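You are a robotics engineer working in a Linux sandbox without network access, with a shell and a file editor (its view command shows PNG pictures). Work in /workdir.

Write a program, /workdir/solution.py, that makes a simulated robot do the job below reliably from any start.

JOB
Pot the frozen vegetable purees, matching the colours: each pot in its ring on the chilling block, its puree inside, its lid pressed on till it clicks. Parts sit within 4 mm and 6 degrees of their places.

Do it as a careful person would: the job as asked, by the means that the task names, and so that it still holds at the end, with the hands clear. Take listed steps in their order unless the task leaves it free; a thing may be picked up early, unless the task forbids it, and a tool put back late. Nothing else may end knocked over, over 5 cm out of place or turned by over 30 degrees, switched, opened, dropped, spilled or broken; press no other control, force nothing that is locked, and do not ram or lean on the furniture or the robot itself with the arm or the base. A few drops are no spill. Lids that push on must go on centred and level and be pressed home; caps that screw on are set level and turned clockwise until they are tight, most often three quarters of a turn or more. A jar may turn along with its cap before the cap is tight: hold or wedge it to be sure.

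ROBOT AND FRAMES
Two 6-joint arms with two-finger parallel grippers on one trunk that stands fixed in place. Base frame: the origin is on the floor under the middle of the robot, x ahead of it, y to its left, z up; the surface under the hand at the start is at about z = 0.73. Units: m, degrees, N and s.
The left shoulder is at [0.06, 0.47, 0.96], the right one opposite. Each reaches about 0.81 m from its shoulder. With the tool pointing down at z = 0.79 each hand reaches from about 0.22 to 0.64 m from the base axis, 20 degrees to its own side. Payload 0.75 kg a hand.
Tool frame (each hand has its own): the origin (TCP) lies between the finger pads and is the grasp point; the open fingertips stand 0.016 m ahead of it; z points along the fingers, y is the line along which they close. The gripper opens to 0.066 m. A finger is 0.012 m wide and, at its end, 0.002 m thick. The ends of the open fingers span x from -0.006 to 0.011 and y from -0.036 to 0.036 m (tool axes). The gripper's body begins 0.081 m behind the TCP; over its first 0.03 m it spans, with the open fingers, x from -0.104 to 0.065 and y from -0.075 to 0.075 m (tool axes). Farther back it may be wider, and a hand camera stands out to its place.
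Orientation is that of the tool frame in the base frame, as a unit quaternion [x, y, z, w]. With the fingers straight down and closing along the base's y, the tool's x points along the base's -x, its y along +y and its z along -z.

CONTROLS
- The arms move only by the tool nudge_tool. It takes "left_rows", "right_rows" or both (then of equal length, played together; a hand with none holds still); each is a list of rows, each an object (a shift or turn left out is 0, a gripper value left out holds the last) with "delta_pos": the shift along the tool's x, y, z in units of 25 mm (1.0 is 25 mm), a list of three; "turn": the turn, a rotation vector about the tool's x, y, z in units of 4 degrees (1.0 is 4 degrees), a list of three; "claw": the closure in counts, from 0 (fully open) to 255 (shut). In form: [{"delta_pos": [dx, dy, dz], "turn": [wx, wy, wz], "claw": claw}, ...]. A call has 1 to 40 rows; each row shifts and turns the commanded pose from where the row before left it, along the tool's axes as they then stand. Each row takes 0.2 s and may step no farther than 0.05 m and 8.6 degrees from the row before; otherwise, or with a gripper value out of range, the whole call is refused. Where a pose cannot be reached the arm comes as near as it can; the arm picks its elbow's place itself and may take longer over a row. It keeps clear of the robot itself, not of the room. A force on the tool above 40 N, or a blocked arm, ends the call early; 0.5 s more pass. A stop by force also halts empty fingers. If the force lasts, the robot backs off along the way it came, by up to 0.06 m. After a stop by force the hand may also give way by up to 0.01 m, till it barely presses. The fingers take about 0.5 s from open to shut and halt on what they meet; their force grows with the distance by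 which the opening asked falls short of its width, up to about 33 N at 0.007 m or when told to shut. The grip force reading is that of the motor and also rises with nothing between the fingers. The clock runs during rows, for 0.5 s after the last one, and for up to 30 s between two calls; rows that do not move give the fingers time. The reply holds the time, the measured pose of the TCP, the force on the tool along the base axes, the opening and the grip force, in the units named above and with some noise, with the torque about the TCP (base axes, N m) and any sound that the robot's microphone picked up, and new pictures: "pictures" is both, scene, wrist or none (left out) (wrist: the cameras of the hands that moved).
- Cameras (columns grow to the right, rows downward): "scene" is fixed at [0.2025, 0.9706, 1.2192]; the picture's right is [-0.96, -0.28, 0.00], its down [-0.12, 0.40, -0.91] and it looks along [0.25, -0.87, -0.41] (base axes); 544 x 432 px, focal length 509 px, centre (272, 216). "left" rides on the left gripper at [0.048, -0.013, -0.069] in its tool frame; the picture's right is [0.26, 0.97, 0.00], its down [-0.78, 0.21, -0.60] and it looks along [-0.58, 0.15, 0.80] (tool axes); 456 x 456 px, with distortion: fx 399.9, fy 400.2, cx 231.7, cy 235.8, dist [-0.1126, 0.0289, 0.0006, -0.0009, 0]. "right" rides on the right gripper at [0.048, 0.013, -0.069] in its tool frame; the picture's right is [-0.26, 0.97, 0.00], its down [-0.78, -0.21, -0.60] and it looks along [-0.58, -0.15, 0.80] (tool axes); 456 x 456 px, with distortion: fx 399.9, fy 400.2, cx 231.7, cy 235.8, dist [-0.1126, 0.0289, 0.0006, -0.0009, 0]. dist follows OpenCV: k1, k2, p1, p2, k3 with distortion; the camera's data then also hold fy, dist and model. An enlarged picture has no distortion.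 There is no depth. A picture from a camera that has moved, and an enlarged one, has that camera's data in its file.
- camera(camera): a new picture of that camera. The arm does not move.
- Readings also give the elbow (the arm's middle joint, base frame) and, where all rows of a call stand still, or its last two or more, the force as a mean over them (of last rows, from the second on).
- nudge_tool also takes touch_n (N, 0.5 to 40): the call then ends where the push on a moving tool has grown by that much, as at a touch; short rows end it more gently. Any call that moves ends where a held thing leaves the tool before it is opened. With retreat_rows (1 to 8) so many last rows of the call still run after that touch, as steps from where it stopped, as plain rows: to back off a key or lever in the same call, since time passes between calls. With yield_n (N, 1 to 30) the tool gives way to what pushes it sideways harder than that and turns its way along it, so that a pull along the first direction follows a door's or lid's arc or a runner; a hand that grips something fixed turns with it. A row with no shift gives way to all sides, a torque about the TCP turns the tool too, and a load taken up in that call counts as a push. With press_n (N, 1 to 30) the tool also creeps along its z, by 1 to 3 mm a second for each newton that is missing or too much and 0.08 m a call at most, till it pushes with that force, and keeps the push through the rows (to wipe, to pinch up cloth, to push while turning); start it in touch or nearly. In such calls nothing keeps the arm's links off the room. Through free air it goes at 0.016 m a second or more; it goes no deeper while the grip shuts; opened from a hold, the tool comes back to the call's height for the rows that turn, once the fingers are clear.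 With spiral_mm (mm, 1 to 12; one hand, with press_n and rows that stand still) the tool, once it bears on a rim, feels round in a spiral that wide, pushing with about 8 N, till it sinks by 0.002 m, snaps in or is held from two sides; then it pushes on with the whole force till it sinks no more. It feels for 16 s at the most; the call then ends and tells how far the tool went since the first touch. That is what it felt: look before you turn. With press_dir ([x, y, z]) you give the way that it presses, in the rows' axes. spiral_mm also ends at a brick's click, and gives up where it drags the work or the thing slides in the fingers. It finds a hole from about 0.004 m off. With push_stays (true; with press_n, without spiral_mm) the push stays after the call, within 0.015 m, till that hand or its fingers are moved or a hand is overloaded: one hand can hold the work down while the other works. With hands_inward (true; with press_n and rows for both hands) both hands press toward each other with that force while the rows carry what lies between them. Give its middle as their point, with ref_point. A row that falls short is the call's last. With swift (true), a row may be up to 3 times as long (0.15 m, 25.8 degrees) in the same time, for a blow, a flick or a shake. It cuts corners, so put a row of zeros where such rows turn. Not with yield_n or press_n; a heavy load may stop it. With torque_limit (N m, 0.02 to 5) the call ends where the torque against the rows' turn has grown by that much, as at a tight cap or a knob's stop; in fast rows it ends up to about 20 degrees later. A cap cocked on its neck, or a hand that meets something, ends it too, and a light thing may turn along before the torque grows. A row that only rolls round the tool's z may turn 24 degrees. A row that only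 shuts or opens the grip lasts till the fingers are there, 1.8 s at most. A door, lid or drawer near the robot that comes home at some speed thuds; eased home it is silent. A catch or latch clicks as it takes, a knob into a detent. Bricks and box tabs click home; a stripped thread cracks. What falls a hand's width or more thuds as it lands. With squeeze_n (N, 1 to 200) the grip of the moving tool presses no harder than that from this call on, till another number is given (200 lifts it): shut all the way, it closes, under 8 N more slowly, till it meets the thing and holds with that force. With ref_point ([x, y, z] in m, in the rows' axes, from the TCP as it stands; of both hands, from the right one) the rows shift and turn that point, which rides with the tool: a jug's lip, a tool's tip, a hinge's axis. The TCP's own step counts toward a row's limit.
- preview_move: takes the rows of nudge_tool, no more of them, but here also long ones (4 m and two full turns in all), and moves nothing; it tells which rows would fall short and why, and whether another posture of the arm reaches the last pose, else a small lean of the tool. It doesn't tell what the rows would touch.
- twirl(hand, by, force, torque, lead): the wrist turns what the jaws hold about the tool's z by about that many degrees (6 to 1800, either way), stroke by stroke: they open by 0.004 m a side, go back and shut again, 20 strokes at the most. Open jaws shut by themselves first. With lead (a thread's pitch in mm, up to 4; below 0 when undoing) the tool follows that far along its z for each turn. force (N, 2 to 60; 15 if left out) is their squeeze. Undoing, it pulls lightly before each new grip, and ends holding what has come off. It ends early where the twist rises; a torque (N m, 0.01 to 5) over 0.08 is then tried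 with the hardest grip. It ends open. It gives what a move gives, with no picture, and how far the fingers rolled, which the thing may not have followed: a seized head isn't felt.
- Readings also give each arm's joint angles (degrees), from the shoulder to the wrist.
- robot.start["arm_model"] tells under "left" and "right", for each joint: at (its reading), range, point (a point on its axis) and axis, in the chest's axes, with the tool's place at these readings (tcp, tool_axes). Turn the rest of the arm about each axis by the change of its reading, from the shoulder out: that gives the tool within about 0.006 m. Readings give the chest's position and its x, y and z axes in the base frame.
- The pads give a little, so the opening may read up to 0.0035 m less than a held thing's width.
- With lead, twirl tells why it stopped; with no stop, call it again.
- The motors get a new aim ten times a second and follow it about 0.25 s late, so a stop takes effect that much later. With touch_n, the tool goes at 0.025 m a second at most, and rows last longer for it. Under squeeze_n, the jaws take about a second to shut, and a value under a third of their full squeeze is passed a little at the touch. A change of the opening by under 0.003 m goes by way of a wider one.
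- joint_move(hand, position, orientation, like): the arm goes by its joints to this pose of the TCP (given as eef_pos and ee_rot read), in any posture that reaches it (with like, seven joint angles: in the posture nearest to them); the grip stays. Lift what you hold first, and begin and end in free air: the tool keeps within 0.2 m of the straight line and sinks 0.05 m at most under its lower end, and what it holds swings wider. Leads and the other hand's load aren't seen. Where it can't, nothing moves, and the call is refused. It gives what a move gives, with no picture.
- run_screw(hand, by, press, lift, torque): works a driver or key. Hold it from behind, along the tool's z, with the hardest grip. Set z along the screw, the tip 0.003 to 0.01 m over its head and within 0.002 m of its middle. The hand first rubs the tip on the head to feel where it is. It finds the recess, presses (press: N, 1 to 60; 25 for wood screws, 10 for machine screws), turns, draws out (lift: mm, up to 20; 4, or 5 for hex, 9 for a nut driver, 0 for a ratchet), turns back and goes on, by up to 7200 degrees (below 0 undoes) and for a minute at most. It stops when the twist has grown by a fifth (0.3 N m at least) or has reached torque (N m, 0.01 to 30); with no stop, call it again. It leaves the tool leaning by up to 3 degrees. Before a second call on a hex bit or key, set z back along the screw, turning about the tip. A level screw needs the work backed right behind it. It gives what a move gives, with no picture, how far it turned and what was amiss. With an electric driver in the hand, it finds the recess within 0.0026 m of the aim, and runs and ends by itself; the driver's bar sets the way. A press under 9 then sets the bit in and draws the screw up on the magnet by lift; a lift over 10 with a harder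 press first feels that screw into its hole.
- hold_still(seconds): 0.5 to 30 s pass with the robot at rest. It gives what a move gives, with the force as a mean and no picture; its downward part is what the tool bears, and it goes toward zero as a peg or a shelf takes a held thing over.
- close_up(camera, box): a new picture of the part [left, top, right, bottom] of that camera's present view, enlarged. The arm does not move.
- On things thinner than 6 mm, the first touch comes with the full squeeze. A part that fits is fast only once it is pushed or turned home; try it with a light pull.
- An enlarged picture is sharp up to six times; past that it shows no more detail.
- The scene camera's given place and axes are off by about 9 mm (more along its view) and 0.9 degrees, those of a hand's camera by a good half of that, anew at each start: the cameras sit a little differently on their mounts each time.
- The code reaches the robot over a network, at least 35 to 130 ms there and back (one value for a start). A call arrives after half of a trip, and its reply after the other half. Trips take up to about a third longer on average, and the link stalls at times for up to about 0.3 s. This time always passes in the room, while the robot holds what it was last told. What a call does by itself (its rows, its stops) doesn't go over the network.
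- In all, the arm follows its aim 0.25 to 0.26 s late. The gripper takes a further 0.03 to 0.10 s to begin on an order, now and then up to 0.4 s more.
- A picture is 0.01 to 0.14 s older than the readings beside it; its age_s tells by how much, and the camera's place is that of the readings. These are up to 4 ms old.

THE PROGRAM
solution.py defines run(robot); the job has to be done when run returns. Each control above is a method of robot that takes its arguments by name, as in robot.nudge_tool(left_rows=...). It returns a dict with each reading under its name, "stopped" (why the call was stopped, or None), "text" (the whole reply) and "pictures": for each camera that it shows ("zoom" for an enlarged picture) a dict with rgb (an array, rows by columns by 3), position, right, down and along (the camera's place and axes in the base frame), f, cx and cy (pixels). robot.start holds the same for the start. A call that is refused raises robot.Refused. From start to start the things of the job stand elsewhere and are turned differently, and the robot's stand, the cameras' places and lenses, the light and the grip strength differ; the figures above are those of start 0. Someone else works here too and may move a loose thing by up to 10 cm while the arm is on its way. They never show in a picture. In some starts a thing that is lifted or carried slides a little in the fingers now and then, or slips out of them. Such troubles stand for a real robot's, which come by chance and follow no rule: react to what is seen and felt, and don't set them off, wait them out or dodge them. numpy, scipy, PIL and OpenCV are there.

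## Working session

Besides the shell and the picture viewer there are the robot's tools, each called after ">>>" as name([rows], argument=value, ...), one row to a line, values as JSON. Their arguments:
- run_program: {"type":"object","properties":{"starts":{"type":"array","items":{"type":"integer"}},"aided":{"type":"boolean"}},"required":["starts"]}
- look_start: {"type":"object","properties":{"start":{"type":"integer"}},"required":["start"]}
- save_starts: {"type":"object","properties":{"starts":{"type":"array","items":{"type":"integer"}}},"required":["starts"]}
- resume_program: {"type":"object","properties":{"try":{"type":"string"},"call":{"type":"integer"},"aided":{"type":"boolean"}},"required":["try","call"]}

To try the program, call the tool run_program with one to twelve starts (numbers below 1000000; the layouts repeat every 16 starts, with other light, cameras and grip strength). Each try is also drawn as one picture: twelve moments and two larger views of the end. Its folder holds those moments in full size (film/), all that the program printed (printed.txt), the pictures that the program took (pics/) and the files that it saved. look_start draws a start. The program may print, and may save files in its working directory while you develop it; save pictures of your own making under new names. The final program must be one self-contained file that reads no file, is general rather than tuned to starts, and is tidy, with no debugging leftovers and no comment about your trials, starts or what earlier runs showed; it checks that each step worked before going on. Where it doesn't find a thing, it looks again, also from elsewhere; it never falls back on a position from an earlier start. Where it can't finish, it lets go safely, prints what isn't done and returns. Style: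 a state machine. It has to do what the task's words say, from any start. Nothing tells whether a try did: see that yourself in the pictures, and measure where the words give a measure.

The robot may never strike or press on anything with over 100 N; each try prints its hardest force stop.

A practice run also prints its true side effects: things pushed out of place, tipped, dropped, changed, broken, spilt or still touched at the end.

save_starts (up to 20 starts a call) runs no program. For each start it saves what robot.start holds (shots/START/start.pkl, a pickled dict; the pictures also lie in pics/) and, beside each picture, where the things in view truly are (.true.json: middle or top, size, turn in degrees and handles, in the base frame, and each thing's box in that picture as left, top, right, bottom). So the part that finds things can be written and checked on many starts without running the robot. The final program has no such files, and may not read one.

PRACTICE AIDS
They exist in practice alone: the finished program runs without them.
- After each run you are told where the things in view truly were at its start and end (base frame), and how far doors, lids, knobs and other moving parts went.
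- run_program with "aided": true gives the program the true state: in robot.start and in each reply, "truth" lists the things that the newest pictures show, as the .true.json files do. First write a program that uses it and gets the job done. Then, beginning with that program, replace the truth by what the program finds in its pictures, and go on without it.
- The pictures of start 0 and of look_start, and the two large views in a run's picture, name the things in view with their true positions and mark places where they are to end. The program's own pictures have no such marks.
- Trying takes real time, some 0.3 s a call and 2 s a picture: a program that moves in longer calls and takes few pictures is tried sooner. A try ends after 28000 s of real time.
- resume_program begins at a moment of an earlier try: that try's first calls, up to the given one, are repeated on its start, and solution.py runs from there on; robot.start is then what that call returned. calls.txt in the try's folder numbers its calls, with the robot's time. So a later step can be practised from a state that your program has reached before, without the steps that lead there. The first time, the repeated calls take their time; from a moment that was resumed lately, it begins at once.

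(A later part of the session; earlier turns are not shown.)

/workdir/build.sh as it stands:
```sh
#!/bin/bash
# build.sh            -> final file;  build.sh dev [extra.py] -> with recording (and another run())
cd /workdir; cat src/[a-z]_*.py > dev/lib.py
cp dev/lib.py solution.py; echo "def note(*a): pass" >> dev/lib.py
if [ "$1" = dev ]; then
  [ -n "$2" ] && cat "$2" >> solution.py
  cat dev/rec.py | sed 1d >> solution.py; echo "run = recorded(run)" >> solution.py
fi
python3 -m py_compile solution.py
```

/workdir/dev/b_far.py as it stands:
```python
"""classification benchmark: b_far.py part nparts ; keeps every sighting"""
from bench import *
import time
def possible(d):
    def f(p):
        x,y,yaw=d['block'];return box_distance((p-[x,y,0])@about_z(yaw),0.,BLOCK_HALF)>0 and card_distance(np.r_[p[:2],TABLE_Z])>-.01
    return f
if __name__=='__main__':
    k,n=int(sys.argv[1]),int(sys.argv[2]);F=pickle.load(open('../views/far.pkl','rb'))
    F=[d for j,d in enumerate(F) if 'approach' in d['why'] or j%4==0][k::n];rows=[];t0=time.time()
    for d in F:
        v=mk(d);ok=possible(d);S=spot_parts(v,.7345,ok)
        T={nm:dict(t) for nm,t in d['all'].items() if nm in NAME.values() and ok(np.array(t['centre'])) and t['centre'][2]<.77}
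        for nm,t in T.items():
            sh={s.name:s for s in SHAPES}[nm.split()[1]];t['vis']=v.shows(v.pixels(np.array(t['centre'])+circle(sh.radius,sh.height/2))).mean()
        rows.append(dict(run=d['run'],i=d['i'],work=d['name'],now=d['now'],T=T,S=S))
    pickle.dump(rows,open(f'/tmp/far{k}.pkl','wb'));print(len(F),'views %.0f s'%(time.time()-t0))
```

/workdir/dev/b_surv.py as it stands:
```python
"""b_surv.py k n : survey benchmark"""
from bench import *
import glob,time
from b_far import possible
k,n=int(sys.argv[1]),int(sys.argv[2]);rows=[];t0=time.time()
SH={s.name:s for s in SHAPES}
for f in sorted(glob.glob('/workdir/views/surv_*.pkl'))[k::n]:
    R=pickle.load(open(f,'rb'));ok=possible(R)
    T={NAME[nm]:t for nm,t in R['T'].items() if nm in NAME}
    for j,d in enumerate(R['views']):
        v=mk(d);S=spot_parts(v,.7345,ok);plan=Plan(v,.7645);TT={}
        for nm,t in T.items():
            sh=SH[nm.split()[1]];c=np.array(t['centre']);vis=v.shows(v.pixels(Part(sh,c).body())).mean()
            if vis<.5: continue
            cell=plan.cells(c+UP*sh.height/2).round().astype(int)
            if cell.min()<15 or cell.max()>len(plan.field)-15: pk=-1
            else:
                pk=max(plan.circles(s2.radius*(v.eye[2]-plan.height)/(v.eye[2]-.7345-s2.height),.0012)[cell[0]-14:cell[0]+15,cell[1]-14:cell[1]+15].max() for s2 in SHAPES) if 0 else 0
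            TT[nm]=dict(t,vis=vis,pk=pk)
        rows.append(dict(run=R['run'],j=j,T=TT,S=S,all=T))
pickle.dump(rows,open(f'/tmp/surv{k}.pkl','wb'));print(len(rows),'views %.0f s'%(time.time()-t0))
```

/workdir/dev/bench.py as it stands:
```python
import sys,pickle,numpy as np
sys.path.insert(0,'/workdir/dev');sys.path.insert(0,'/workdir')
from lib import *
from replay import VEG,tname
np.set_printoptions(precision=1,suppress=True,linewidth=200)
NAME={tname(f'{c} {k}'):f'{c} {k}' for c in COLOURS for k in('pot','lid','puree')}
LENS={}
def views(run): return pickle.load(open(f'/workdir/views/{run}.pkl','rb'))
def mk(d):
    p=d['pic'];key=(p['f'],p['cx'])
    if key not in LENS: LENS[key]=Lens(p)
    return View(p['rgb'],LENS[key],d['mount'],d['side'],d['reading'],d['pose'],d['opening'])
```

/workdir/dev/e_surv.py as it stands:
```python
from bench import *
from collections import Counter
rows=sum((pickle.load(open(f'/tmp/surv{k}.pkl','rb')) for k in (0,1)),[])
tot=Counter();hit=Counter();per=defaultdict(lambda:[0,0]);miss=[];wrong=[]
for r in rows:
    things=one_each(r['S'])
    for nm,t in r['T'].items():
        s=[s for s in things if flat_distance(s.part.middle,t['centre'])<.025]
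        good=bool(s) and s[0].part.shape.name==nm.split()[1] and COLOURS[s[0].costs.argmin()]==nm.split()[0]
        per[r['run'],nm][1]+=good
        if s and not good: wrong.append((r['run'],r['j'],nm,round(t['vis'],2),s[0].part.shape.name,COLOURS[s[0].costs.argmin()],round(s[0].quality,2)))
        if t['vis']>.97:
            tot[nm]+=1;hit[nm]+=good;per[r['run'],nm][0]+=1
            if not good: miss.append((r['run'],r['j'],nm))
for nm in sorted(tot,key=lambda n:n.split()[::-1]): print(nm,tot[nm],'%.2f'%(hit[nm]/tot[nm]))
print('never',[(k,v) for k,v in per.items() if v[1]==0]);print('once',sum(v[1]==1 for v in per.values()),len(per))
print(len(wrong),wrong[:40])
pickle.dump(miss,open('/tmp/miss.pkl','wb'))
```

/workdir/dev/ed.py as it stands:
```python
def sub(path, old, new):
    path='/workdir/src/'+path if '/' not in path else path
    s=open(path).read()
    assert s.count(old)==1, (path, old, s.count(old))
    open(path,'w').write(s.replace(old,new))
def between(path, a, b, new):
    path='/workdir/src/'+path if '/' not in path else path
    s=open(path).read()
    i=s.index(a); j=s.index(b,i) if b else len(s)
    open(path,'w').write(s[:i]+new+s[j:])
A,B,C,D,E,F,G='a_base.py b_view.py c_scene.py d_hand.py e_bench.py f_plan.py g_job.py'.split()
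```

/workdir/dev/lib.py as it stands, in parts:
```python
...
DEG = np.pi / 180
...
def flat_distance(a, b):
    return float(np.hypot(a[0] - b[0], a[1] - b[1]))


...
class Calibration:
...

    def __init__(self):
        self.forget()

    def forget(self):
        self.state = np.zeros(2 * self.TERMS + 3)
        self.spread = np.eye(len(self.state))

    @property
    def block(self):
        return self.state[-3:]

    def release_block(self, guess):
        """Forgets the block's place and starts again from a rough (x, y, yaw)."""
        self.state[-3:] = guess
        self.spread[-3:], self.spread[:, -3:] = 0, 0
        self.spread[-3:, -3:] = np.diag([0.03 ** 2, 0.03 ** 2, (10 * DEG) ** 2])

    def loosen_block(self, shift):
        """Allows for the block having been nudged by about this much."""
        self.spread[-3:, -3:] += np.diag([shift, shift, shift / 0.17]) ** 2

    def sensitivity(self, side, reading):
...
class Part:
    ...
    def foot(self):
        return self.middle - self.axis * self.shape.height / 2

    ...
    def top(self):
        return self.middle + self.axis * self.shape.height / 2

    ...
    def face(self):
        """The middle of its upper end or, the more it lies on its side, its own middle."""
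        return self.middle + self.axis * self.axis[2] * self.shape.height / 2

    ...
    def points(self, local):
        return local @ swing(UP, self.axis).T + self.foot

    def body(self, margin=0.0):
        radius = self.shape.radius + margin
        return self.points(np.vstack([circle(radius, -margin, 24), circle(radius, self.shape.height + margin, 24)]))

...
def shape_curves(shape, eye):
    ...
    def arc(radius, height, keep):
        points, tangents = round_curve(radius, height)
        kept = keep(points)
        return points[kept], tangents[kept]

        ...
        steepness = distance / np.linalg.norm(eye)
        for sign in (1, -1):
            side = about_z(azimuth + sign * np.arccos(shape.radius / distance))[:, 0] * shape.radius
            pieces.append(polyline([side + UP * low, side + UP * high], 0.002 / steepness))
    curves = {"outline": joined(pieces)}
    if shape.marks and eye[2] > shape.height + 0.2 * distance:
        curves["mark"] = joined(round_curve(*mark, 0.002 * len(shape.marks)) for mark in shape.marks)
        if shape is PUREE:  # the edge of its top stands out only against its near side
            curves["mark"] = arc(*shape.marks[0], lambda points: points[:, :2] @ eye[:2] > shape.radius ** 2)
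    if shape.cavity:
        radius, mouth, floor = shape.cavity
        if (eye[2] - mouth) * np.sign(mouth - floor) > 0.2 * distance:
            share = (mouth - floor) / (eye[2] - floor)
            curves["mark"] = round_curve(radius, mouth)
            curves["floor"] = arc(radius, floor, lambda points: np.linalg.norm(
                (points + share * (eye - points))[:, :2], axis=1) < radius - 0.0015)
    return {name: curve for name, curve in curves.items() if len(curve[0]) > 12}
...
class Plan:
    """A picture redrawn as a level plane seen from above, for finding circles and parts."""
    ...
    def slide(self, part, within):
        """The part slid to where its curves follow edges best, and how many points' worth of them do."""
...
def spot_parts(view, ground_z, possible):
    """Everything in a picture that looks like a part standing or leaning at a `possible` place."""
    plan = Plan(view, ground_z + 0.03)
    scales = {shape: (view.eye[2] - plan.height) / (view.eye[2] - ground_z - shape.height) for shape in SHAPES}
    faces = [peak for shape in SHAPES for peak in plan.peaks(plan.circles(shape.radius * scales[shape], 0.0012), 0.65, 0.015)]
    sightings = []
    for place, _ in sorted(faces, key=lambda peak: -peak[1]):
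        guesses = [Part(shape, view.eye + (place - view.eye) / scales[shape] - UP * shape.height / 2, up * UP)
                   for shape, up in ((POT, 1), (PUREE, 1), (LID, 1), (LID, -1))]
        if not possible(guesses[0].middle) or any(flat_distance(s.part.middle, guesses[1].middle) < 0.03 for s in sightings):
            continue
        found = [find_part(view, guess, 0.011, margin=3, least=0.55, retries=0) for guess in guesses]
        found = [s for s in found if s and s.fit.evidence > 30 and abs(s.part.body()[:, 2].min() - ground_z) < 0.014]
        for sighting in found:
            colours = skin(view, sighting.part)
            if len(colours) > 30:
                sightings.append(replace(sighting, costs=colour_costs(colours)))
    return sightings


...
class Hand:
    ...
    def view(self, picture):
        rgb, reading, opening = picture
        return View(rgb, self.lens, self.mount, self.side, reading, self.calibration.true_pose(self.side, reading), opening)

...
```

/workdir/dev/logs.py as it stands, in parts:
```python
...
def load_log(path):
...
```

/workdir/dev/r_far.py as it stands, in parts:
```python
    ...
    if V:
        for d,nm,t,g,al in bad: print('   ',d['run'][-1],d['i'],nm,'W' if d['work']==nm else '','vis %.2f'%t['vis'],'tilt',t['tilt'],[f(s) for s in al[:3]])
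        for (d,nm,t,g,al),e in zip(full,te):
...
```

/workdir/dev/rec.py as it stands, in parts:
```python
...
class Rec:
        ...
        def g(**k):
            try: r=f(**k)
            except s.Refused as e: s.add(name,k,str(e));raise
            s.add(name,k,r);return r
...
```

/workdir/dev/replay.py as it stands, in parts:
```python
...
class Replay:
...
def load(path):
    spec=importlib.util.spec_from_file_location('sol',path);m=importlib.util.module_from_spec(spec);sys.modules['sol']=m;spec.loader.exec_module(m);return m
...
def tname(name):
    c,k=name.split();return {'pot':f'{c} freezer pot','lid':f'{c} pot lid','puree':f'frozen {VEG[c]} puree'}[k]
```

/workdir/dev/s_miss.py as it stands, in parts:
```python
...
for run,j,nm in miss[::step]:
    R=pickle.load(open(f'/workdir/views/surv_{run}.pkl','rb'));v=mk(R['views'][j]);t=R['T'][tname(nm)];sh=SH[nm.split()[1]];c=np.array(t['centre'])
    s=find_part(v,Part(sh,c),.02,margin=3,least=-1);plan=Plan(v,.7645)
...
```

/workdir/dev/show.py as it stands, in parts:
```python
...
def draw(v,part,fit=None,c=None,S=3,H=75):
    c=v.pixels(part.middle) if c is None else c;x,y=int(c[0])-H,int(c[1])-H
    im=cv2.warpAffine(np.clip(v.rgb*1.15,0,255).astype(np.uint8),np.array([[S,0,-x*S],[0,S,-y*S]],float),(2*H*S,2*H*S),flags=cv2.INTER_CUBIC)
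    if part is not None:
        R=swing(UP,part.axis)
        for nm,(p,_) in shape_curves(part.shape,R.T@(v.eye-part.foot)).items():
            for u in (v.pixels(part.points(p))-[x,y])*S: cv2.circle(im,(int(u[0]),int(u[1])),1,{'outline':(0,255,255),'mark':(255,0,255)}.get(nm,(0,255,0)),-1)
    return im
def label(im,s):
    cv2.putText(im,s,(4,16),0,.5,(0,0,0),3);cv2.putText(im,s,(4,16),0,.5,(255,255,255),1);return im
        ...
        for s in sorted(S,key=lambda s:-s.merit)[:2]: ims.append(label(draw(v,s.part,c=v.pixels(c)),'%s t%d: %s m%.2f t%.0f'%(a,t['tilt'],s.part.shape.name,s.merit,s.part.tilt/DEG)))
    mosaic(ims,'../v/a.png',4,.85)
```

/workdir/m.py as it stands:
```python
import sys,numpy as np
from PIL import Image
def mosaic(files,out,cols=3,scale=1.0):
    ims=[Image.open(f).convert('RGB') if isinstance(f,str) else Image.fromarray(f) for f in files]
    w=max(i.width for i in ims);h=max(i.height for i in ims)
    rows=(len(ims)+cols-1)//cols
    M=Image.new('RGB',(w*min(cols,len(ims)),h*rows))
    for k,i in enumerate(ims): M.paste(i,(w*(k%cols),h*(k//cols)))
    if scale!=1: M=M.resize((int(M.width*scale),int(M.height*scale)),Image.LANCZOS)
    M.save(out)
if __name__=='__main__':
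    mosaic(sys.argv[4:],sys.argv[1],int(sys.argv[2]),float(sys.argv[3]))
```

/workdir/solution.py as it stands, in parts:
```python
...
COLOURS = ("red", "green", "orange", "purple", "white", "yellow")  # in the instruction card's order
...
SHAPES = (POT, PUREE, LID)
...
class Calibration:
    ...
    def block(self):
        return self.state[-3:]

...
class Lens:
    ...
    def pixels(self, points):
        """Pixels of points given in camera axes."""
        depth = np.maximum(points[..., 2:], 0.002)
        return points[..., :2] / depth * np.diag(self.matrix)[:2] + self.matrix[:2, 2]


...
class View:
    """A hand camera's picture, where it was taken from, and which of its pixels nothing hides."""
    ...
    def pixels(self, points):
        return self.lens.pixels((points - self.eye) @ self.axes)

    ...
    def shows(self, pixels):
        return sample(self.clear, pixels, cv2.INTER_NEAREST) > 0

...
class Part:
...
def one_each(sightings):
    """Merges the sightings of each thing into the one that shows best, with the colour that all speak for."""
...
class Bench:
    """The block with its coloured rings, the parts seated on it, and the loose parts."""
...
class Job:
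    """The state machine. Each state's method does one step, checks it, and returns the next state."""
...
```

View /workdir/v/a.png

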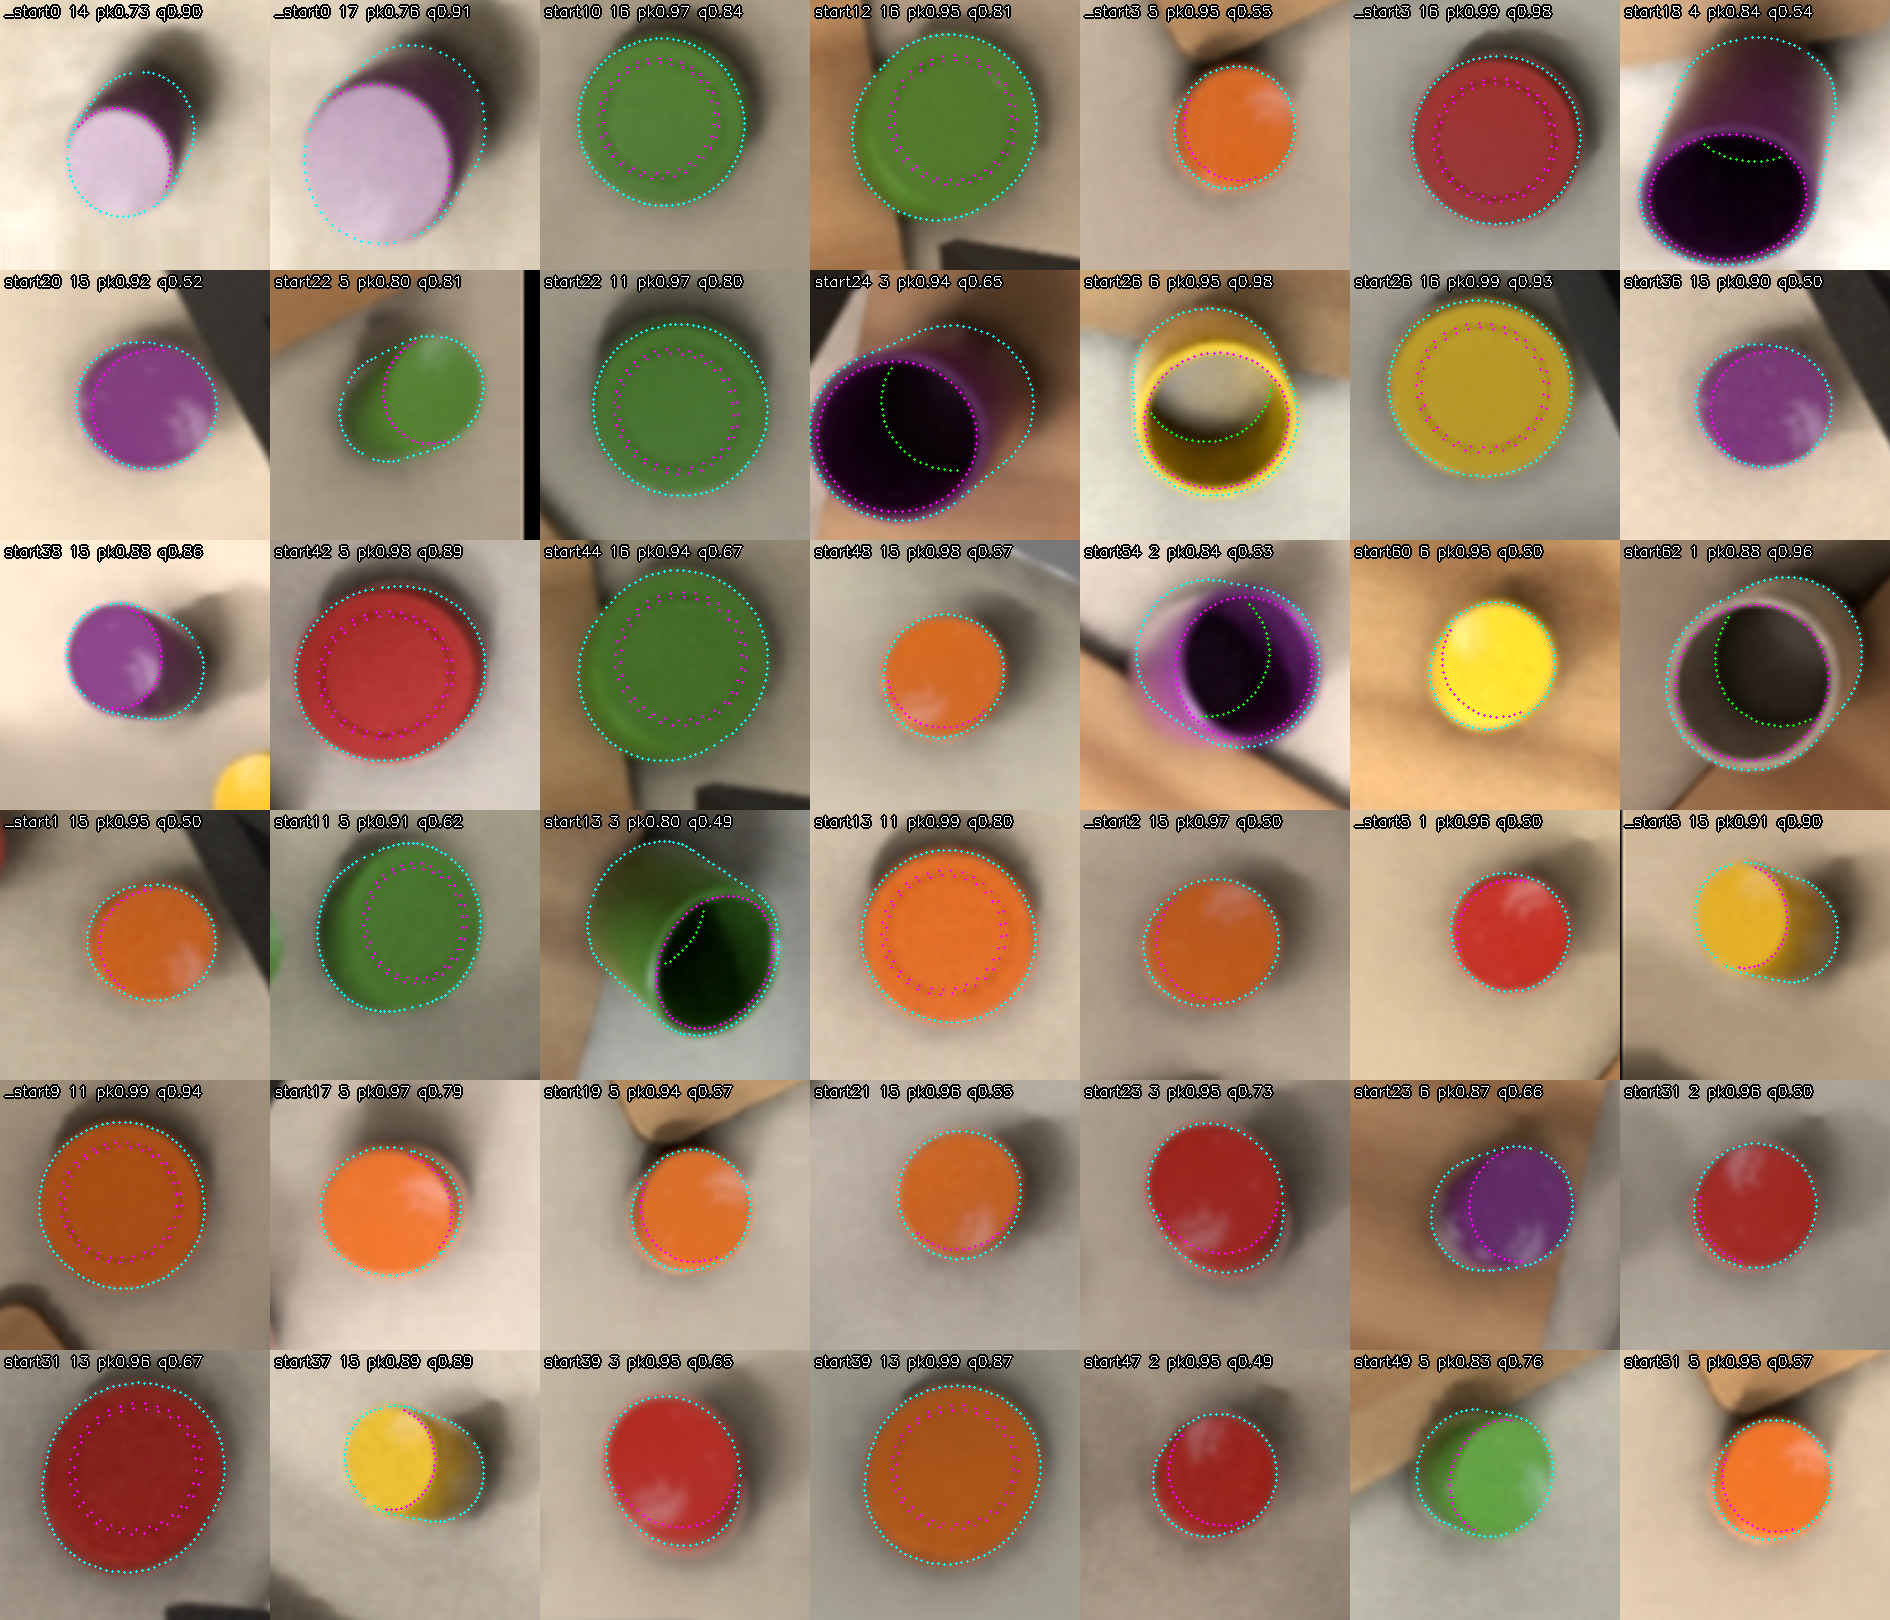

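```bash
cd /workdir/dev; python3 - <<'E'
from ed import *
sub(C,"""            curves["mark"] = arc(*shape.marks[0], lambda points: points[:, :2] @ eye[:2] > shape.radius ** 2)""",
"""            curves["mark"] = arc(*shape.marks[0], lambda points: points[:, :2] @ eye[:2] > 0.25 * shape.radius * eye[2])""")
sub(C,"""        found = [s for s in found if s and s.fit.evidence > 30 and abs(s.part.body()[:, 2].min() - ground_z) < 0.014]""",
"""        found = [s for s in found if s and s.fit.evidence > 24 and -0.025 < s.part.foot[2] - ground_z < 0.018]""")
E
cd ..; ./build.sh dev; cd dev; export OMP_NUM_THREADS=1; (python3 b_surv.py 0 2 & python3 b_surv.py 1 2; wait); python3 e_surv.py | sed 's/np.float64//g'
```

```text
480 views 537 s
480 views 540 s
green lid 114 0.97
orange lid 116 0.98
purple lid 10 1.00
red lid 124 0.99
white lid 14 1.00
yellow lid 29 1.00
green pot 97 0.94
orange pot 111 0.99
purple pot 91 0.88
red pot 106 0.98
white pot 100 0.96
yellow pot 98 0.99
green puree 118 0.97
orange puree 124 0.97
purple puree 154 0.96
red puree 114 0.96
white puree 134 0.98
yellow puree 128 0.98
never [(('023_start50', 'orange lid'), [0, 0])]
once 44 740
63 [('016_start0', 6, 'red puree', (0.88), 'lid', 'red', 0.65), ('016_start0', 14, 'purple puree', (1.0), 'puree', 'white', 0.9), ('016_start0', 17, 'purple puree', (1.0), 'puree', 'white', 0.92), ('016_start14', 15, 'red pot', (1.0), 'lid', 'red', 0.66), ('018_start20', 1, 'purple pot', (0.83), 'lid', 'purple', 0.58), ('018_start20', 3, 'green pot', (0.73), 'lid', 'green', 0.95), ('018_start20', 6, 'white pot', (1.0), 'lid', 'white', 0.77), ('018_start20', 15, 'yellow pot', (0.62), 'lid', 'yellow', 0.65), ('018_start22', 0, 'red puree', (0.9), 'lid', 'red', 0.62), ('018_start22', 2, 'red puree', (1.0), 'pot', 'red', 0.6),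 ('018_start22', 2, 'purple pot', (1.0), 'puree', 'purple', 0.6), ('018_start24', 0, 'yellow puree', (1.0), 'lid', 'yellow', 0.57), ('018_start24', 2, 'green pot', (1.0), 'lid', 'green', 0.79), ('018_start24', 3, 'purple puree', (1.0), 'pot', 'orange', 0.68), ('018_start24', 13, 'orange puree', (0.62), 'pot', 'orange', 0.7), ('018_start26', 6, 'yellow pot', (1.0), 'lid', 'yellow', 0.82), ('020_start36', 0, 'orange pot', (0.81), 'lid', 'orange', 0.58), ('020_start36', 6, 'white pot', (1.0), 'lid', 'white', 0.74), ('020_start36', 15, 'yellow pot', (0.75), 'lid', 'yellow', 0.61), ('020_start38', 0, 'red puree', (0.54), 'pot', 'red', 0.66), ('020_start38', 1, 'red puree', (1.0), 'pot', 'red', 0.67), ('020_start40', 3, 'red lid', (0.54), 'pot', 'red', 0.6), ('020_start44', 13, 'white puree', (0.62), 'pot', 'orange', 0.73), ('020_start44', 14, 'red puree', (0.96), 'puree', 'white', 0.92), ('020_start44', 16, 'green lid', (1.0), 'pot', 'green', 0.55), ('020_start46', 15, 'red pot', (1.0), 'lid', 'red', 0.56), ('023_start48', 3, 'yellow pot', (0.65), 'lid', 'yellow', 0.68), ('023_start48', 6, 'purple pot', (1.0), 'lid', 'purple', 0.83), ('023_start48', 12, 'red lid', (0.65), 'puree', 'red', 0.83), ('023_start50', 11, 'orange lid', (0.81), 'pot', 'orange', 0.56), ('023_start52', 6, 'white pot', (1.0), 'lid', 'white', 0.76), ('023_start52', 15, 'yellow pot', (0.67), 'lid', 'yellow', 0.66), ('023_start60', 3, 'green pot', (1.0), 'lid', 'green', 0.64), ('023_start60', 12, 'red lid', (0.54), 'puree', 'red', 0.76), ('023_start60', 14, 'red puree', (1.0), 'puree', 'white', 0.95), ('023_start60', 17, 'red puree', (1.0), 'puree', 'white', 0.9), ('023_start62', 1, 'white pot', (1.0), 'pot', 'orange', 0.97), ('023_start62', 4, 'red puree', (0.77), 'pot', 'orange', 0.63), ('016_start13', 1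, 'yellow pot', (0.79), 'lid', 'yellow', 0.55), ('016_start13', 4, 'green pot', (1.0), 'lid', 'green', 0.68)]
```

```bash
cd /workdir/dev; python3 - <<'E'
from ed import *
sub(C,"""-0.025 < s.part.foot[2] - ground_z < 0.018]""","""-0.022 < s.part.bottom - ground_z < 0.018]""")
sub(C,"""    @property
    def tilt(self):""","""    @property
    def bottom(self):
        \"\"\"z of the middle of its lower end.\"\"\"
        return min(self.foot[2], self.top[2])

    @property
    def tilt(self):""")
E
cd ..; ./build.sh dev; cd dev; cat > d_spot.py <<'E'
from bench import *
import lib
for a in sys.argv[1:]:
    run,j,nm=a.split(':');nm=nm.replace('_',' ')
    R=pickle.load(open(f'/workdir/views/surv_{run}.pkl','rb'));v=mk(R['views'][int(j)]);t=R['T'][tname(nm)];c=np.array(t['centre']);print(a,c*1000,t['tilt'])
    fp=find_part
    def f(view,g,*a,**k):
        s=fp(view,g,*a,**{**k,'least':-1});print('   ',g.shape.name,g.axis[2],(g.middle-c)*1000,'->',(s.part.middle-c)*1000,'t%.0f q%.2f ev%.0f bottom %.0f'%(s.part.tilt/DEG,s.quality,s.fit.evidence,(s.part.bottom-.7345)*1000),{k:round(float(x),2) for k,x in s.fit.support.items()})
        return s if s.quality>k['least'] else None
    lib.find_part=f
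    spot_parts(v,.7345,lambda p:flat_distance(p,c)<.04)
E
python3 d_spot.py 023_start50:11:orange_lid 018_start22:2:purple_pot 018_start22:2:red_puree 020_start44:16:green_lid 018_start24:3:purple_puree 018_start26:6:yellow_pot 020_start38:1:red_puree
```

```text
023_start50:11:orange_lid [ 632. -557.  738.] 0
    pot 1.0 [ 0.8  9.2 18.5] -> [ 2.2  8.1 27.6] t19 q0.56 ev25 bottom 10 {'outline': 0.42, 'mark': 0.51, 'floor': 0.76}
    puree 1.0 [ 1.3  7.4 12. ] -> [4.9 4.4 4. ] t4 q0.87 ev18 bottom -8 {'outline': 0.87}
    lid 1.0 [1.8 5.2 4.2] -> [ 3.6  8.4 20. ] t8 q0.56 ev18 bottom 16 {'outline': 0.52, 'mark': 0.6}
    lid -1.0 [1.8 5.2 4.2] -> [ 2.8  3.2 -2.6] t150 q0.51 ev34 bottom -6 {'outline': 1.0, 'mark': 0.12, 'floor': 0.41}
018_start22:2:purple_pot [689. 320. 757.] 14
    pot 1.0 [ 7.3  0.9 -0.5] -> [10.2 -7.9 -3.6] t14 q0.51 ev33 bottom -2 {'outline': 0.39, 'mark': 0.87, 'floor': 0.27}
    puree 1.0 [ 8.2 -3.5 -7. ] -> [ 8.8 -6.7  1.4] t24 q0.41 ev18 bottom 10 {'outline': 0.66, 'mark': 0.17}
    lid 1.0 [  9.2  -8.7 -14.8] -> [  7.5  -9.9 -17.2] t0 q0.52 ev29 bottom -2 {'outline': 0.77, 'mark': 0.27}
    lid -1.0 [  9.2  -8.7 -14.8] -> [  9.3  -7.3 -10.5] t164 q0.46 ev37 bottom 5 {'outline': 0.56, 'mark': 0.67, 'floor': 0.15}
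    pot 1.0 [ 5.4  1.8 -0.5] -> [5.8 1.5 3.6] t0 q0.52 ev42 bottom 4 {'outline': 0.8, 'mark': 0.51, 'floor': 0.23}
    puree 1.0 [ 6.2 -2.5 -7. ] -> [ 8.7 -6.   7. ] t23 q0.60 ev29 bottom 15 {'outline': 0.82, 'mark': 0.38}
    lid 1.0 [  7.1  -7.7 -14.8] -> [  7.4  -9.9 -16.9] t0 q0.52 ev29 bottom -2 {'outline': 0.73, 'mark': 0.3}
    lid -1.0 [  7.1  -7.7 -14.8] -> [  9.   -7.2 -10.4] t163 q0.47 ev37 bottom 5 {'outline': 0.58, 'mark': 0.67, 'floor': 0.17}
018_start22:2:red_puree [603. 414. 754.] 0
    pot 1.0 [4.7 1.3 2.5] -> [ 1.1 -0.2 10.7] t1 q0.60 ev28 bottom 8 {'outline': 0.58, 'mark': 0.49, 'floor': 0.73}
    puree 1.0 [ 2.4  0.3 -4. ] -> [ 1.2  0.2 -4.3] t0 q0.71 ev24 bottom -0 {'outline': 0.71}
    lid 1.0 [ -0.3  -1.  -11.8] -> [ -3.6  -2.4 -25.7] t5 q0.57 ev21 bottom -14 {'outline': 0.43, 'mark': 0.71}
    lid -1.0 [ -0.3  -1.  -11.8] -> [  3.   -1.5 -14. ] t161 q0.49 ev4 bottom -2 {'outline': 0.34, 'mark': 0.42, 'floor': 0.71}
020_start44:16:green_lid [ 488. -463.  743.] 11
    pot 1.0 [-6.2  8.2 13.5] -> [-3.3  4.9 20.1] t21 q0.55 ev32 bottom 8 {'outline': 0.92, 'mark': 0.17, 'floor': 0.57}
    puree 1.0 [-2.7  4.9  7. ] -> [-5.3 -3.1  7.7] t0 q0.24 ev1 bottom 1 {'outline': 0.39, 'mark': 0.08}
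    lid 1.0 [ 1.4  0.9 -0.8] -> [ 5.  -3.5 -1.4] t0 q0.36 ev-2 bottom -1 {'outline': 0.45, 'mark': 0.27}
    lid -1.0 [ 1.4  0.9 -0.8] -> [1.8 1.3 6.4] t174 q0.46 ev24 bottom 7 {'outline': 0.59, 'mark': 0.56, 'floor': 0.23}
018_start24:3:purple_puree [610. 287. 754.] 0
    pot 1.0 [-2.5  5.3  2.5] -> [ -7.1   5.  -13.8] t3 q0.68 ev30 bottom -16 {'outline': 0.48, 'mark': 0.56, 'floor': 1.0}
    puree 1.0 [-3.8  5.6 -4. ] -> [-3.6  5.2 -3.9] t0 q0.83 ev30 bottom 0 {'outline': 0.83}
    lid 1.0 [ -5.4   5.8 -11.8] -> [-3.1  6.2 -8.6] t15 q0.54 ev16 bottom 3 {'outline': 0.46, 'mark': 0.62}
    lid -1.0 [ -5.4   5.8 -11.8] -> [  4.    6.4 -13.3] t161 q0.38 ev2 bottom -1 {'outline': 0.52, 'mark': 0.28, 'floor': 0.32}
018_start26:6:yellow_pot [375. 302. 758.] 16
    pot 1.0 [-3.8  2.5 -1.5] -> [ -5.   -0.9 -14.9] t4 q0.70 ev75 bottom -13 {'outline': 0.9, 'mark': 0.9, 'floor': 0.31}
    puree 1.0 [-4.3  0.4 -8. ] -> [-4.7  0.6  4.7] t22 q0.74 ev29 bottom 14 {'outline': 0.74, 'mark': 0.74}
    lid 1.0 [ -4.9  -2.2 -15.8] -> [ 1.9  2.1 -8.2] t12 q0.55 ev31 bottom 8 {'outline': 0.71, 'mark': 0.4}
    lid -1.0 [ -4.9  -2.2 -15.8] -> [ -6.2  -6.9 -39.6] t173 q0.82 ev84 bottom -24 {'outline': 0.64, 'mark': 0.84, 'floor': 0.97}
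020_start38:1:red_puree [603. 414. 754.] 0
    pot 1.0 [2.4 3.8 2.5] -> [ 2.9 -1.2  1.3] t20 q0.67 ev34 bottom 0 {'outline': 0.39, 'mark': 0.69, 'floor': 0.92}
    puree 1.0 [ 1.7 -0.6 -4. ] -> [ 1.9 -2.7 -6.6] t0 q0.86 ev32 bottom -3 {'outline': 0.86}
    lid 1.0 [  0.8  -5.9 -11.8] -> [  0.2 -11.4 -27.6] t5 q0.62 ev26 bottom -16 {'outline': 0.6, 'mark': 0.63}
    lid -1.0 [  0.8  -5.9 -11.8] -> [  1.5  -6.9 -13.4] t154 q0.55 ev25 bottom -1 {'outline': 0.56, 'mark': 0.58, 'floor': 0.51}
```

```bash
cd /workdir/dev; cat > upd_dump.py <<'E'
"""upd_dump.py RUN.. -> views/upd_RUN.pkl : the views of approach and search"""
from replay import *
import json,glob
for run in sys.argv[1:]:
    log=load_log(f'/workdir/runs/{run}/log.pkl');m=load(f'/workdir/runs/{run}/solution.py');m.note=lambda *a:None;m.print=lambda *a:None
    r=Replay(log);job=m.Job(r);V=m.View.__init__;out=[];U=m.Bench.update
    def init(s,rgb,*a,**k): V(s,rgb,*a,**k);s.raw=rgb
    m.View.__init__=init
    def upd(self,views):
        T={}
        for n,k,x in log[:r.i+1]:
            for t in x.get('truth',[]): T[t['name']]=t
        if len(views)==1:
            v=views[0];out.append(dict(run=run,i=r.i,name=job.name,why=sys._getframe(1).f_code.co_name,block=self.calibration.block.copy(),T=T,pic=dict(log[0][2]['pictures'][v.side],rgb=v.raw),mount=v.mount,side=v.side,reading=v.reading,pose=v.pose,opening=v.opening))
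        return U(self,views)
    m.Bench.update=upd
    try: job.run()
    except End: pass
    pickle.dump(out,open(f'/workdir/views/upd_{run}.pkl','wb'));print(run,len(out),flush=True)
E
export OMP_NUM_THREADS=1; time (python3 upd_dump.py 023_start49 & python3 upd_dump.py 023_start50; wait)
cat > d_upd.py <<'E'
from bench import *
from m import mosaic
from show import label
ims=[]
for a in sys.argv[1:]:
  run,nm=a.split(':');nm=nm.replace('_',' ')
  for d in pickle.load(open(f'../views/upd_{run}.pkl','rb')):
    if d['name']!=nm: continue
    v=mk(d);c=np.array(d['T'][tname(nm)]['centre']);sh={s.name:s for s in SHAPES}[nm.split()[1]];vis=v.shows(v.pixels(Part(sh,c).body())).mean()
    if vis>0:
        S=one_each(spot_parts(v,.7345,lambda p:flat_distance(p,c)<.04))
        print(d['i'],'vis %.2f'%vis,[(s.part.shape.name,round(s.quality,2),COLOURS[s.costs.argmin()]) for s in S]);ims.append(label(np.clip(v.rgb,0,255).astype(np.uint8),str(d['i'])))
mosaic(ims[:20],'../v/a.png',5,.7)
E
python3 d_upd.py 023_start49:purple_puree 023_start50:orange_lid
```

```text
023_start50 69
023_start49 76
331 vis 0.10 []
335 vis 0.17 []
337 vis 1.00 [('puree', 0.98, 'purple')]
339 vis 0.06 []
393 vis 1.00 []
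395 vis 0.77 []
513 vis 0.48 [('lid', 0.62, 'orange')]
515 vis 1.00 []
537 vis 0.42 []
539 vis 1.00 []
real	1m44.616s
user	3m13.852s
sys	0m1.013s
```

View /workdir/v/a.png

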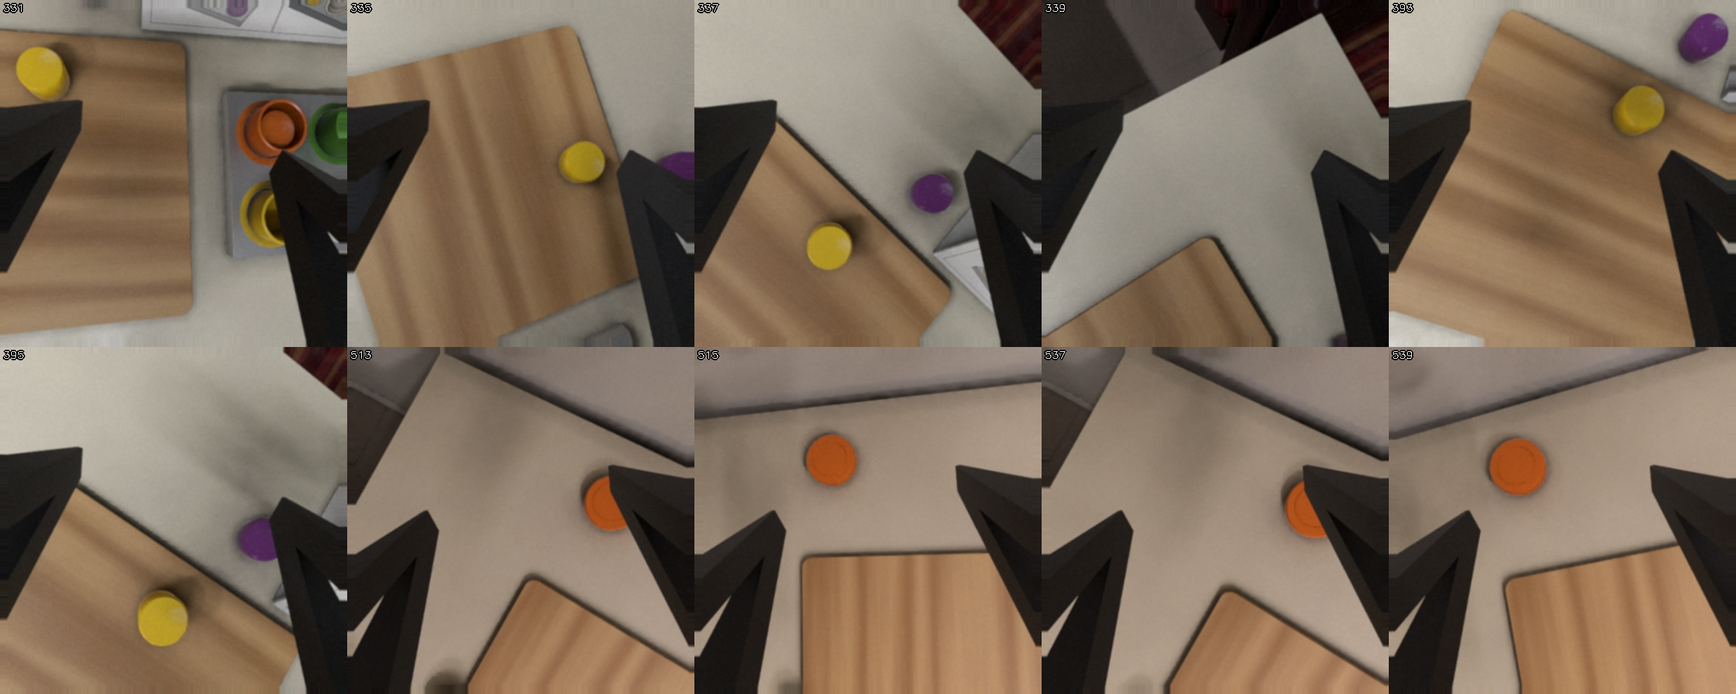

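```bash
cd /workdir/dev; cat > d_spot2.py <<'E'
from bench import *
from show import draw,label
from m import mosaic
import lib
ims=[]
for a in sys.argv[1:]:
    run,j,nm=a.split(':');nm=nm.replace('_',' ')
    d=next(d for d in pickle.load(open(f'/workdir/views/upd_{run}.pkl','rb')) if d['i']==int(j));v=mk(d);t=d['T'][tname(nm)];c=np.array(t['centre']);print(a,c*1000,t['tilt'],v.grain)
    fp=find_part
    def f(view,g,*a,**k):
        s=fp(view,g,*a,**{**k,'least':-1});print('   ',g.shape.name,g.axis[2],(g.middle-c)*1000,'->',(s.part.middle-c)*1000,'t%.0f q%.2f ev%.0f bottom %.0f'%(s.part.tilt/DEG,s.quality,s.fit.evidence,(s.part.bottom-.7345)*1000),{k:round(float(x),2) for k,x in s.fit.support.items()})
        if g.shape.name==nm.split()[1] and g.axis[2]>0:
            sl=Plan(view,g.face[2],g.face,.011+2.6*g.shape.radius).slide(g,.011);print(sl[0],(sl[1].middle-c)*1000)
            ims.extend([draw(view,p,c=view.pixels(c),S=5,H=50) for p in (None,g,sl[1],s.part)])
        return s if s.quality>k['least'] else None
    lib.find_part=f
    spot_parts(v,.7345,lambda p:flat_distance(p,c)<.04)
mosaic(ims,'../v/a.png',4,.9)
E
python3 d_spot2.py 023_start50:515:orange_lid 023_start50:539:orange_lid 023_start49:393:purple_puree
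```

```text
023_start50:515:orange_lid [ 632. -557.  738.] 0 0.7955784797668457
    pot 1.0 [-8.5 17.  18.5] -> [-3.3 12.  18.1] t19 q0.44 ev25 bottom 1 {'outline': 1.0, 'mark': 0.0, 'floor': 0.33}
    puree 1.0 [-4.6 12.6 12. ] -> [ 1.8 14.1 25.3] t17 q0.42 ev7 bottom 14 {'outline': 0.55, 'mark': 0.29}
    lid 1.0 [0.1 7.4 4.2] -> [ 1.4  8.  15. ] t10 q0.50 ev20 bottom 11 {'outline': 0.64, 'mark': 0.35}
86.23247263043785 [6.1 3.4 4.2]
    lid -1.0 [0.1 7.4 4.2] -> [ 1.5  7.5 11.3] t170 q0.35 ev18 bottom 7 {'outline': 0.64, 'mark': 0.41, 'floor': 0.0}
    pot 1.0 [-8.5 17.  18.5] -> [-3.3 12.  18.1] t19 q0.44 ev25 bottom 1 {'outline': 1.0, 'mark': 0.0, 'floor': 0.33}
    puree 1.0 [-4.6 12.6 12. ] -> [ 1.8 14.1 25.3] t17 q0.42 ev7 bottom 14 {'outline': 0.55, 'mark': 0.29}
    lid 1.0 [0.1 7.4 4.2] -> [ 1.4  8.  15. ] t10 q0.50 ev20 bottom 11 {'outline': 0.64, 'mark': 0.35}
86.23247263043785 [6.1 3.4 4.2]
    lid -1.0 [0.1 7.4 4.2] -> [ 1.5  7.5 11.3] t170 q0.35 ev18 bottom 7 {'outline': 0.64, 'mark': 0.41, 'floor': 0.0}
023_start50:539:orange_lid [ 632. -557.  738.] 0 0.8061914443969727
    pot 1.0 [-7.5 18.5 18.5] -> [-2.6 11.  14.1] t19 q0.42 ev24 bottom -3 {'outline': 1.0, 'mark': 0.01, 'floor': 0.23}
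    puree 1.0 [-4.  13.7 12. ] -> [-5.7  7.  17.2] t23 q0.56 ev7 bottom 6 {'outline': 0.48, 'mark': 0.65}
    lid 1.0 [0.2 8.1 4.2] -> [ 0.1  6.3 10.7] t10 q0.53 ev23 bottom 7 {'outline': 0.6, 'mark': 0.46}
87.4706783333743 [4.2 2.1 4.2]
    lid -1.0 [0.2 8.1 4.2] -> [ 3.8  3.4 -4.4] t177 q0.51 ev41 bottom -9 {'outline': 1.0, 'mark': 0.21, 'floor': 0.33}
    pot 1.0 [-7.5 18.5 18.5] -> [-2.6 11.  14.1] t19 q0.42 ev24 bottom -3 {'outline': 1.0, 'mark': 0.01, 'floor': 0.23}
    puree 1.0 [-4.  13.7 12. ] -> [-5.7  7.  17.2] t23 q0.56 ev7 bottom 6 {'outline': 0.48, 'mark': 0.65}
    lid 1.0 [0.2 8.1 4.2] -> [ 0.1  6.3 10.7] t10 q0.53 ev23 bottom 7 {'outline': 0.6, 'mark': 0.46}
87.4706783333743 [4.2 2.1 4.2]
    lid -1.0 [0.2 8.1 4.2] -> [ 3.8  3.4 -4.4] t177 q0.51 ev41 bottom -9 {'outline': 1.0, 'mark': 0.21, 'floor': 0.33}
023_start49:393:purple_puree [724. 258. 745.] 0 0.9428985118865967
    pot 1.0 [-14.6  11.3  11.5] -> [-22.1  13.3  15.6] t19 q0.40 ev-6 bottom 5 {'outline': 0.16, 'mark': 0.56, 'floor': 0.47}
    puree 1.0 [-2.4  4.8  5. ] -> [0.2 3.3 5.3] t20 q0.60 ev23 bottom 1 {'outline': 0.74, 'mark': 0.47}
56.41763458631327 [-0.4  4.8  5. ]
    lid 1.0 [12.3 -2.8 -2.8] -> [ 8.4 -1.8 -4.1] t0 q0.39 ev-3 bottom -1 {'outline': 0.41, 'mark': 0.38}
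    lid -1.0 [12.3 -2.8 -2.8] -> [ 8.5 -1.4 -3.8] t165 q0.41 ev-4 bottom -1 {'outline': 0.32, 'mark': 0.56, 'floor': 0.35}
```

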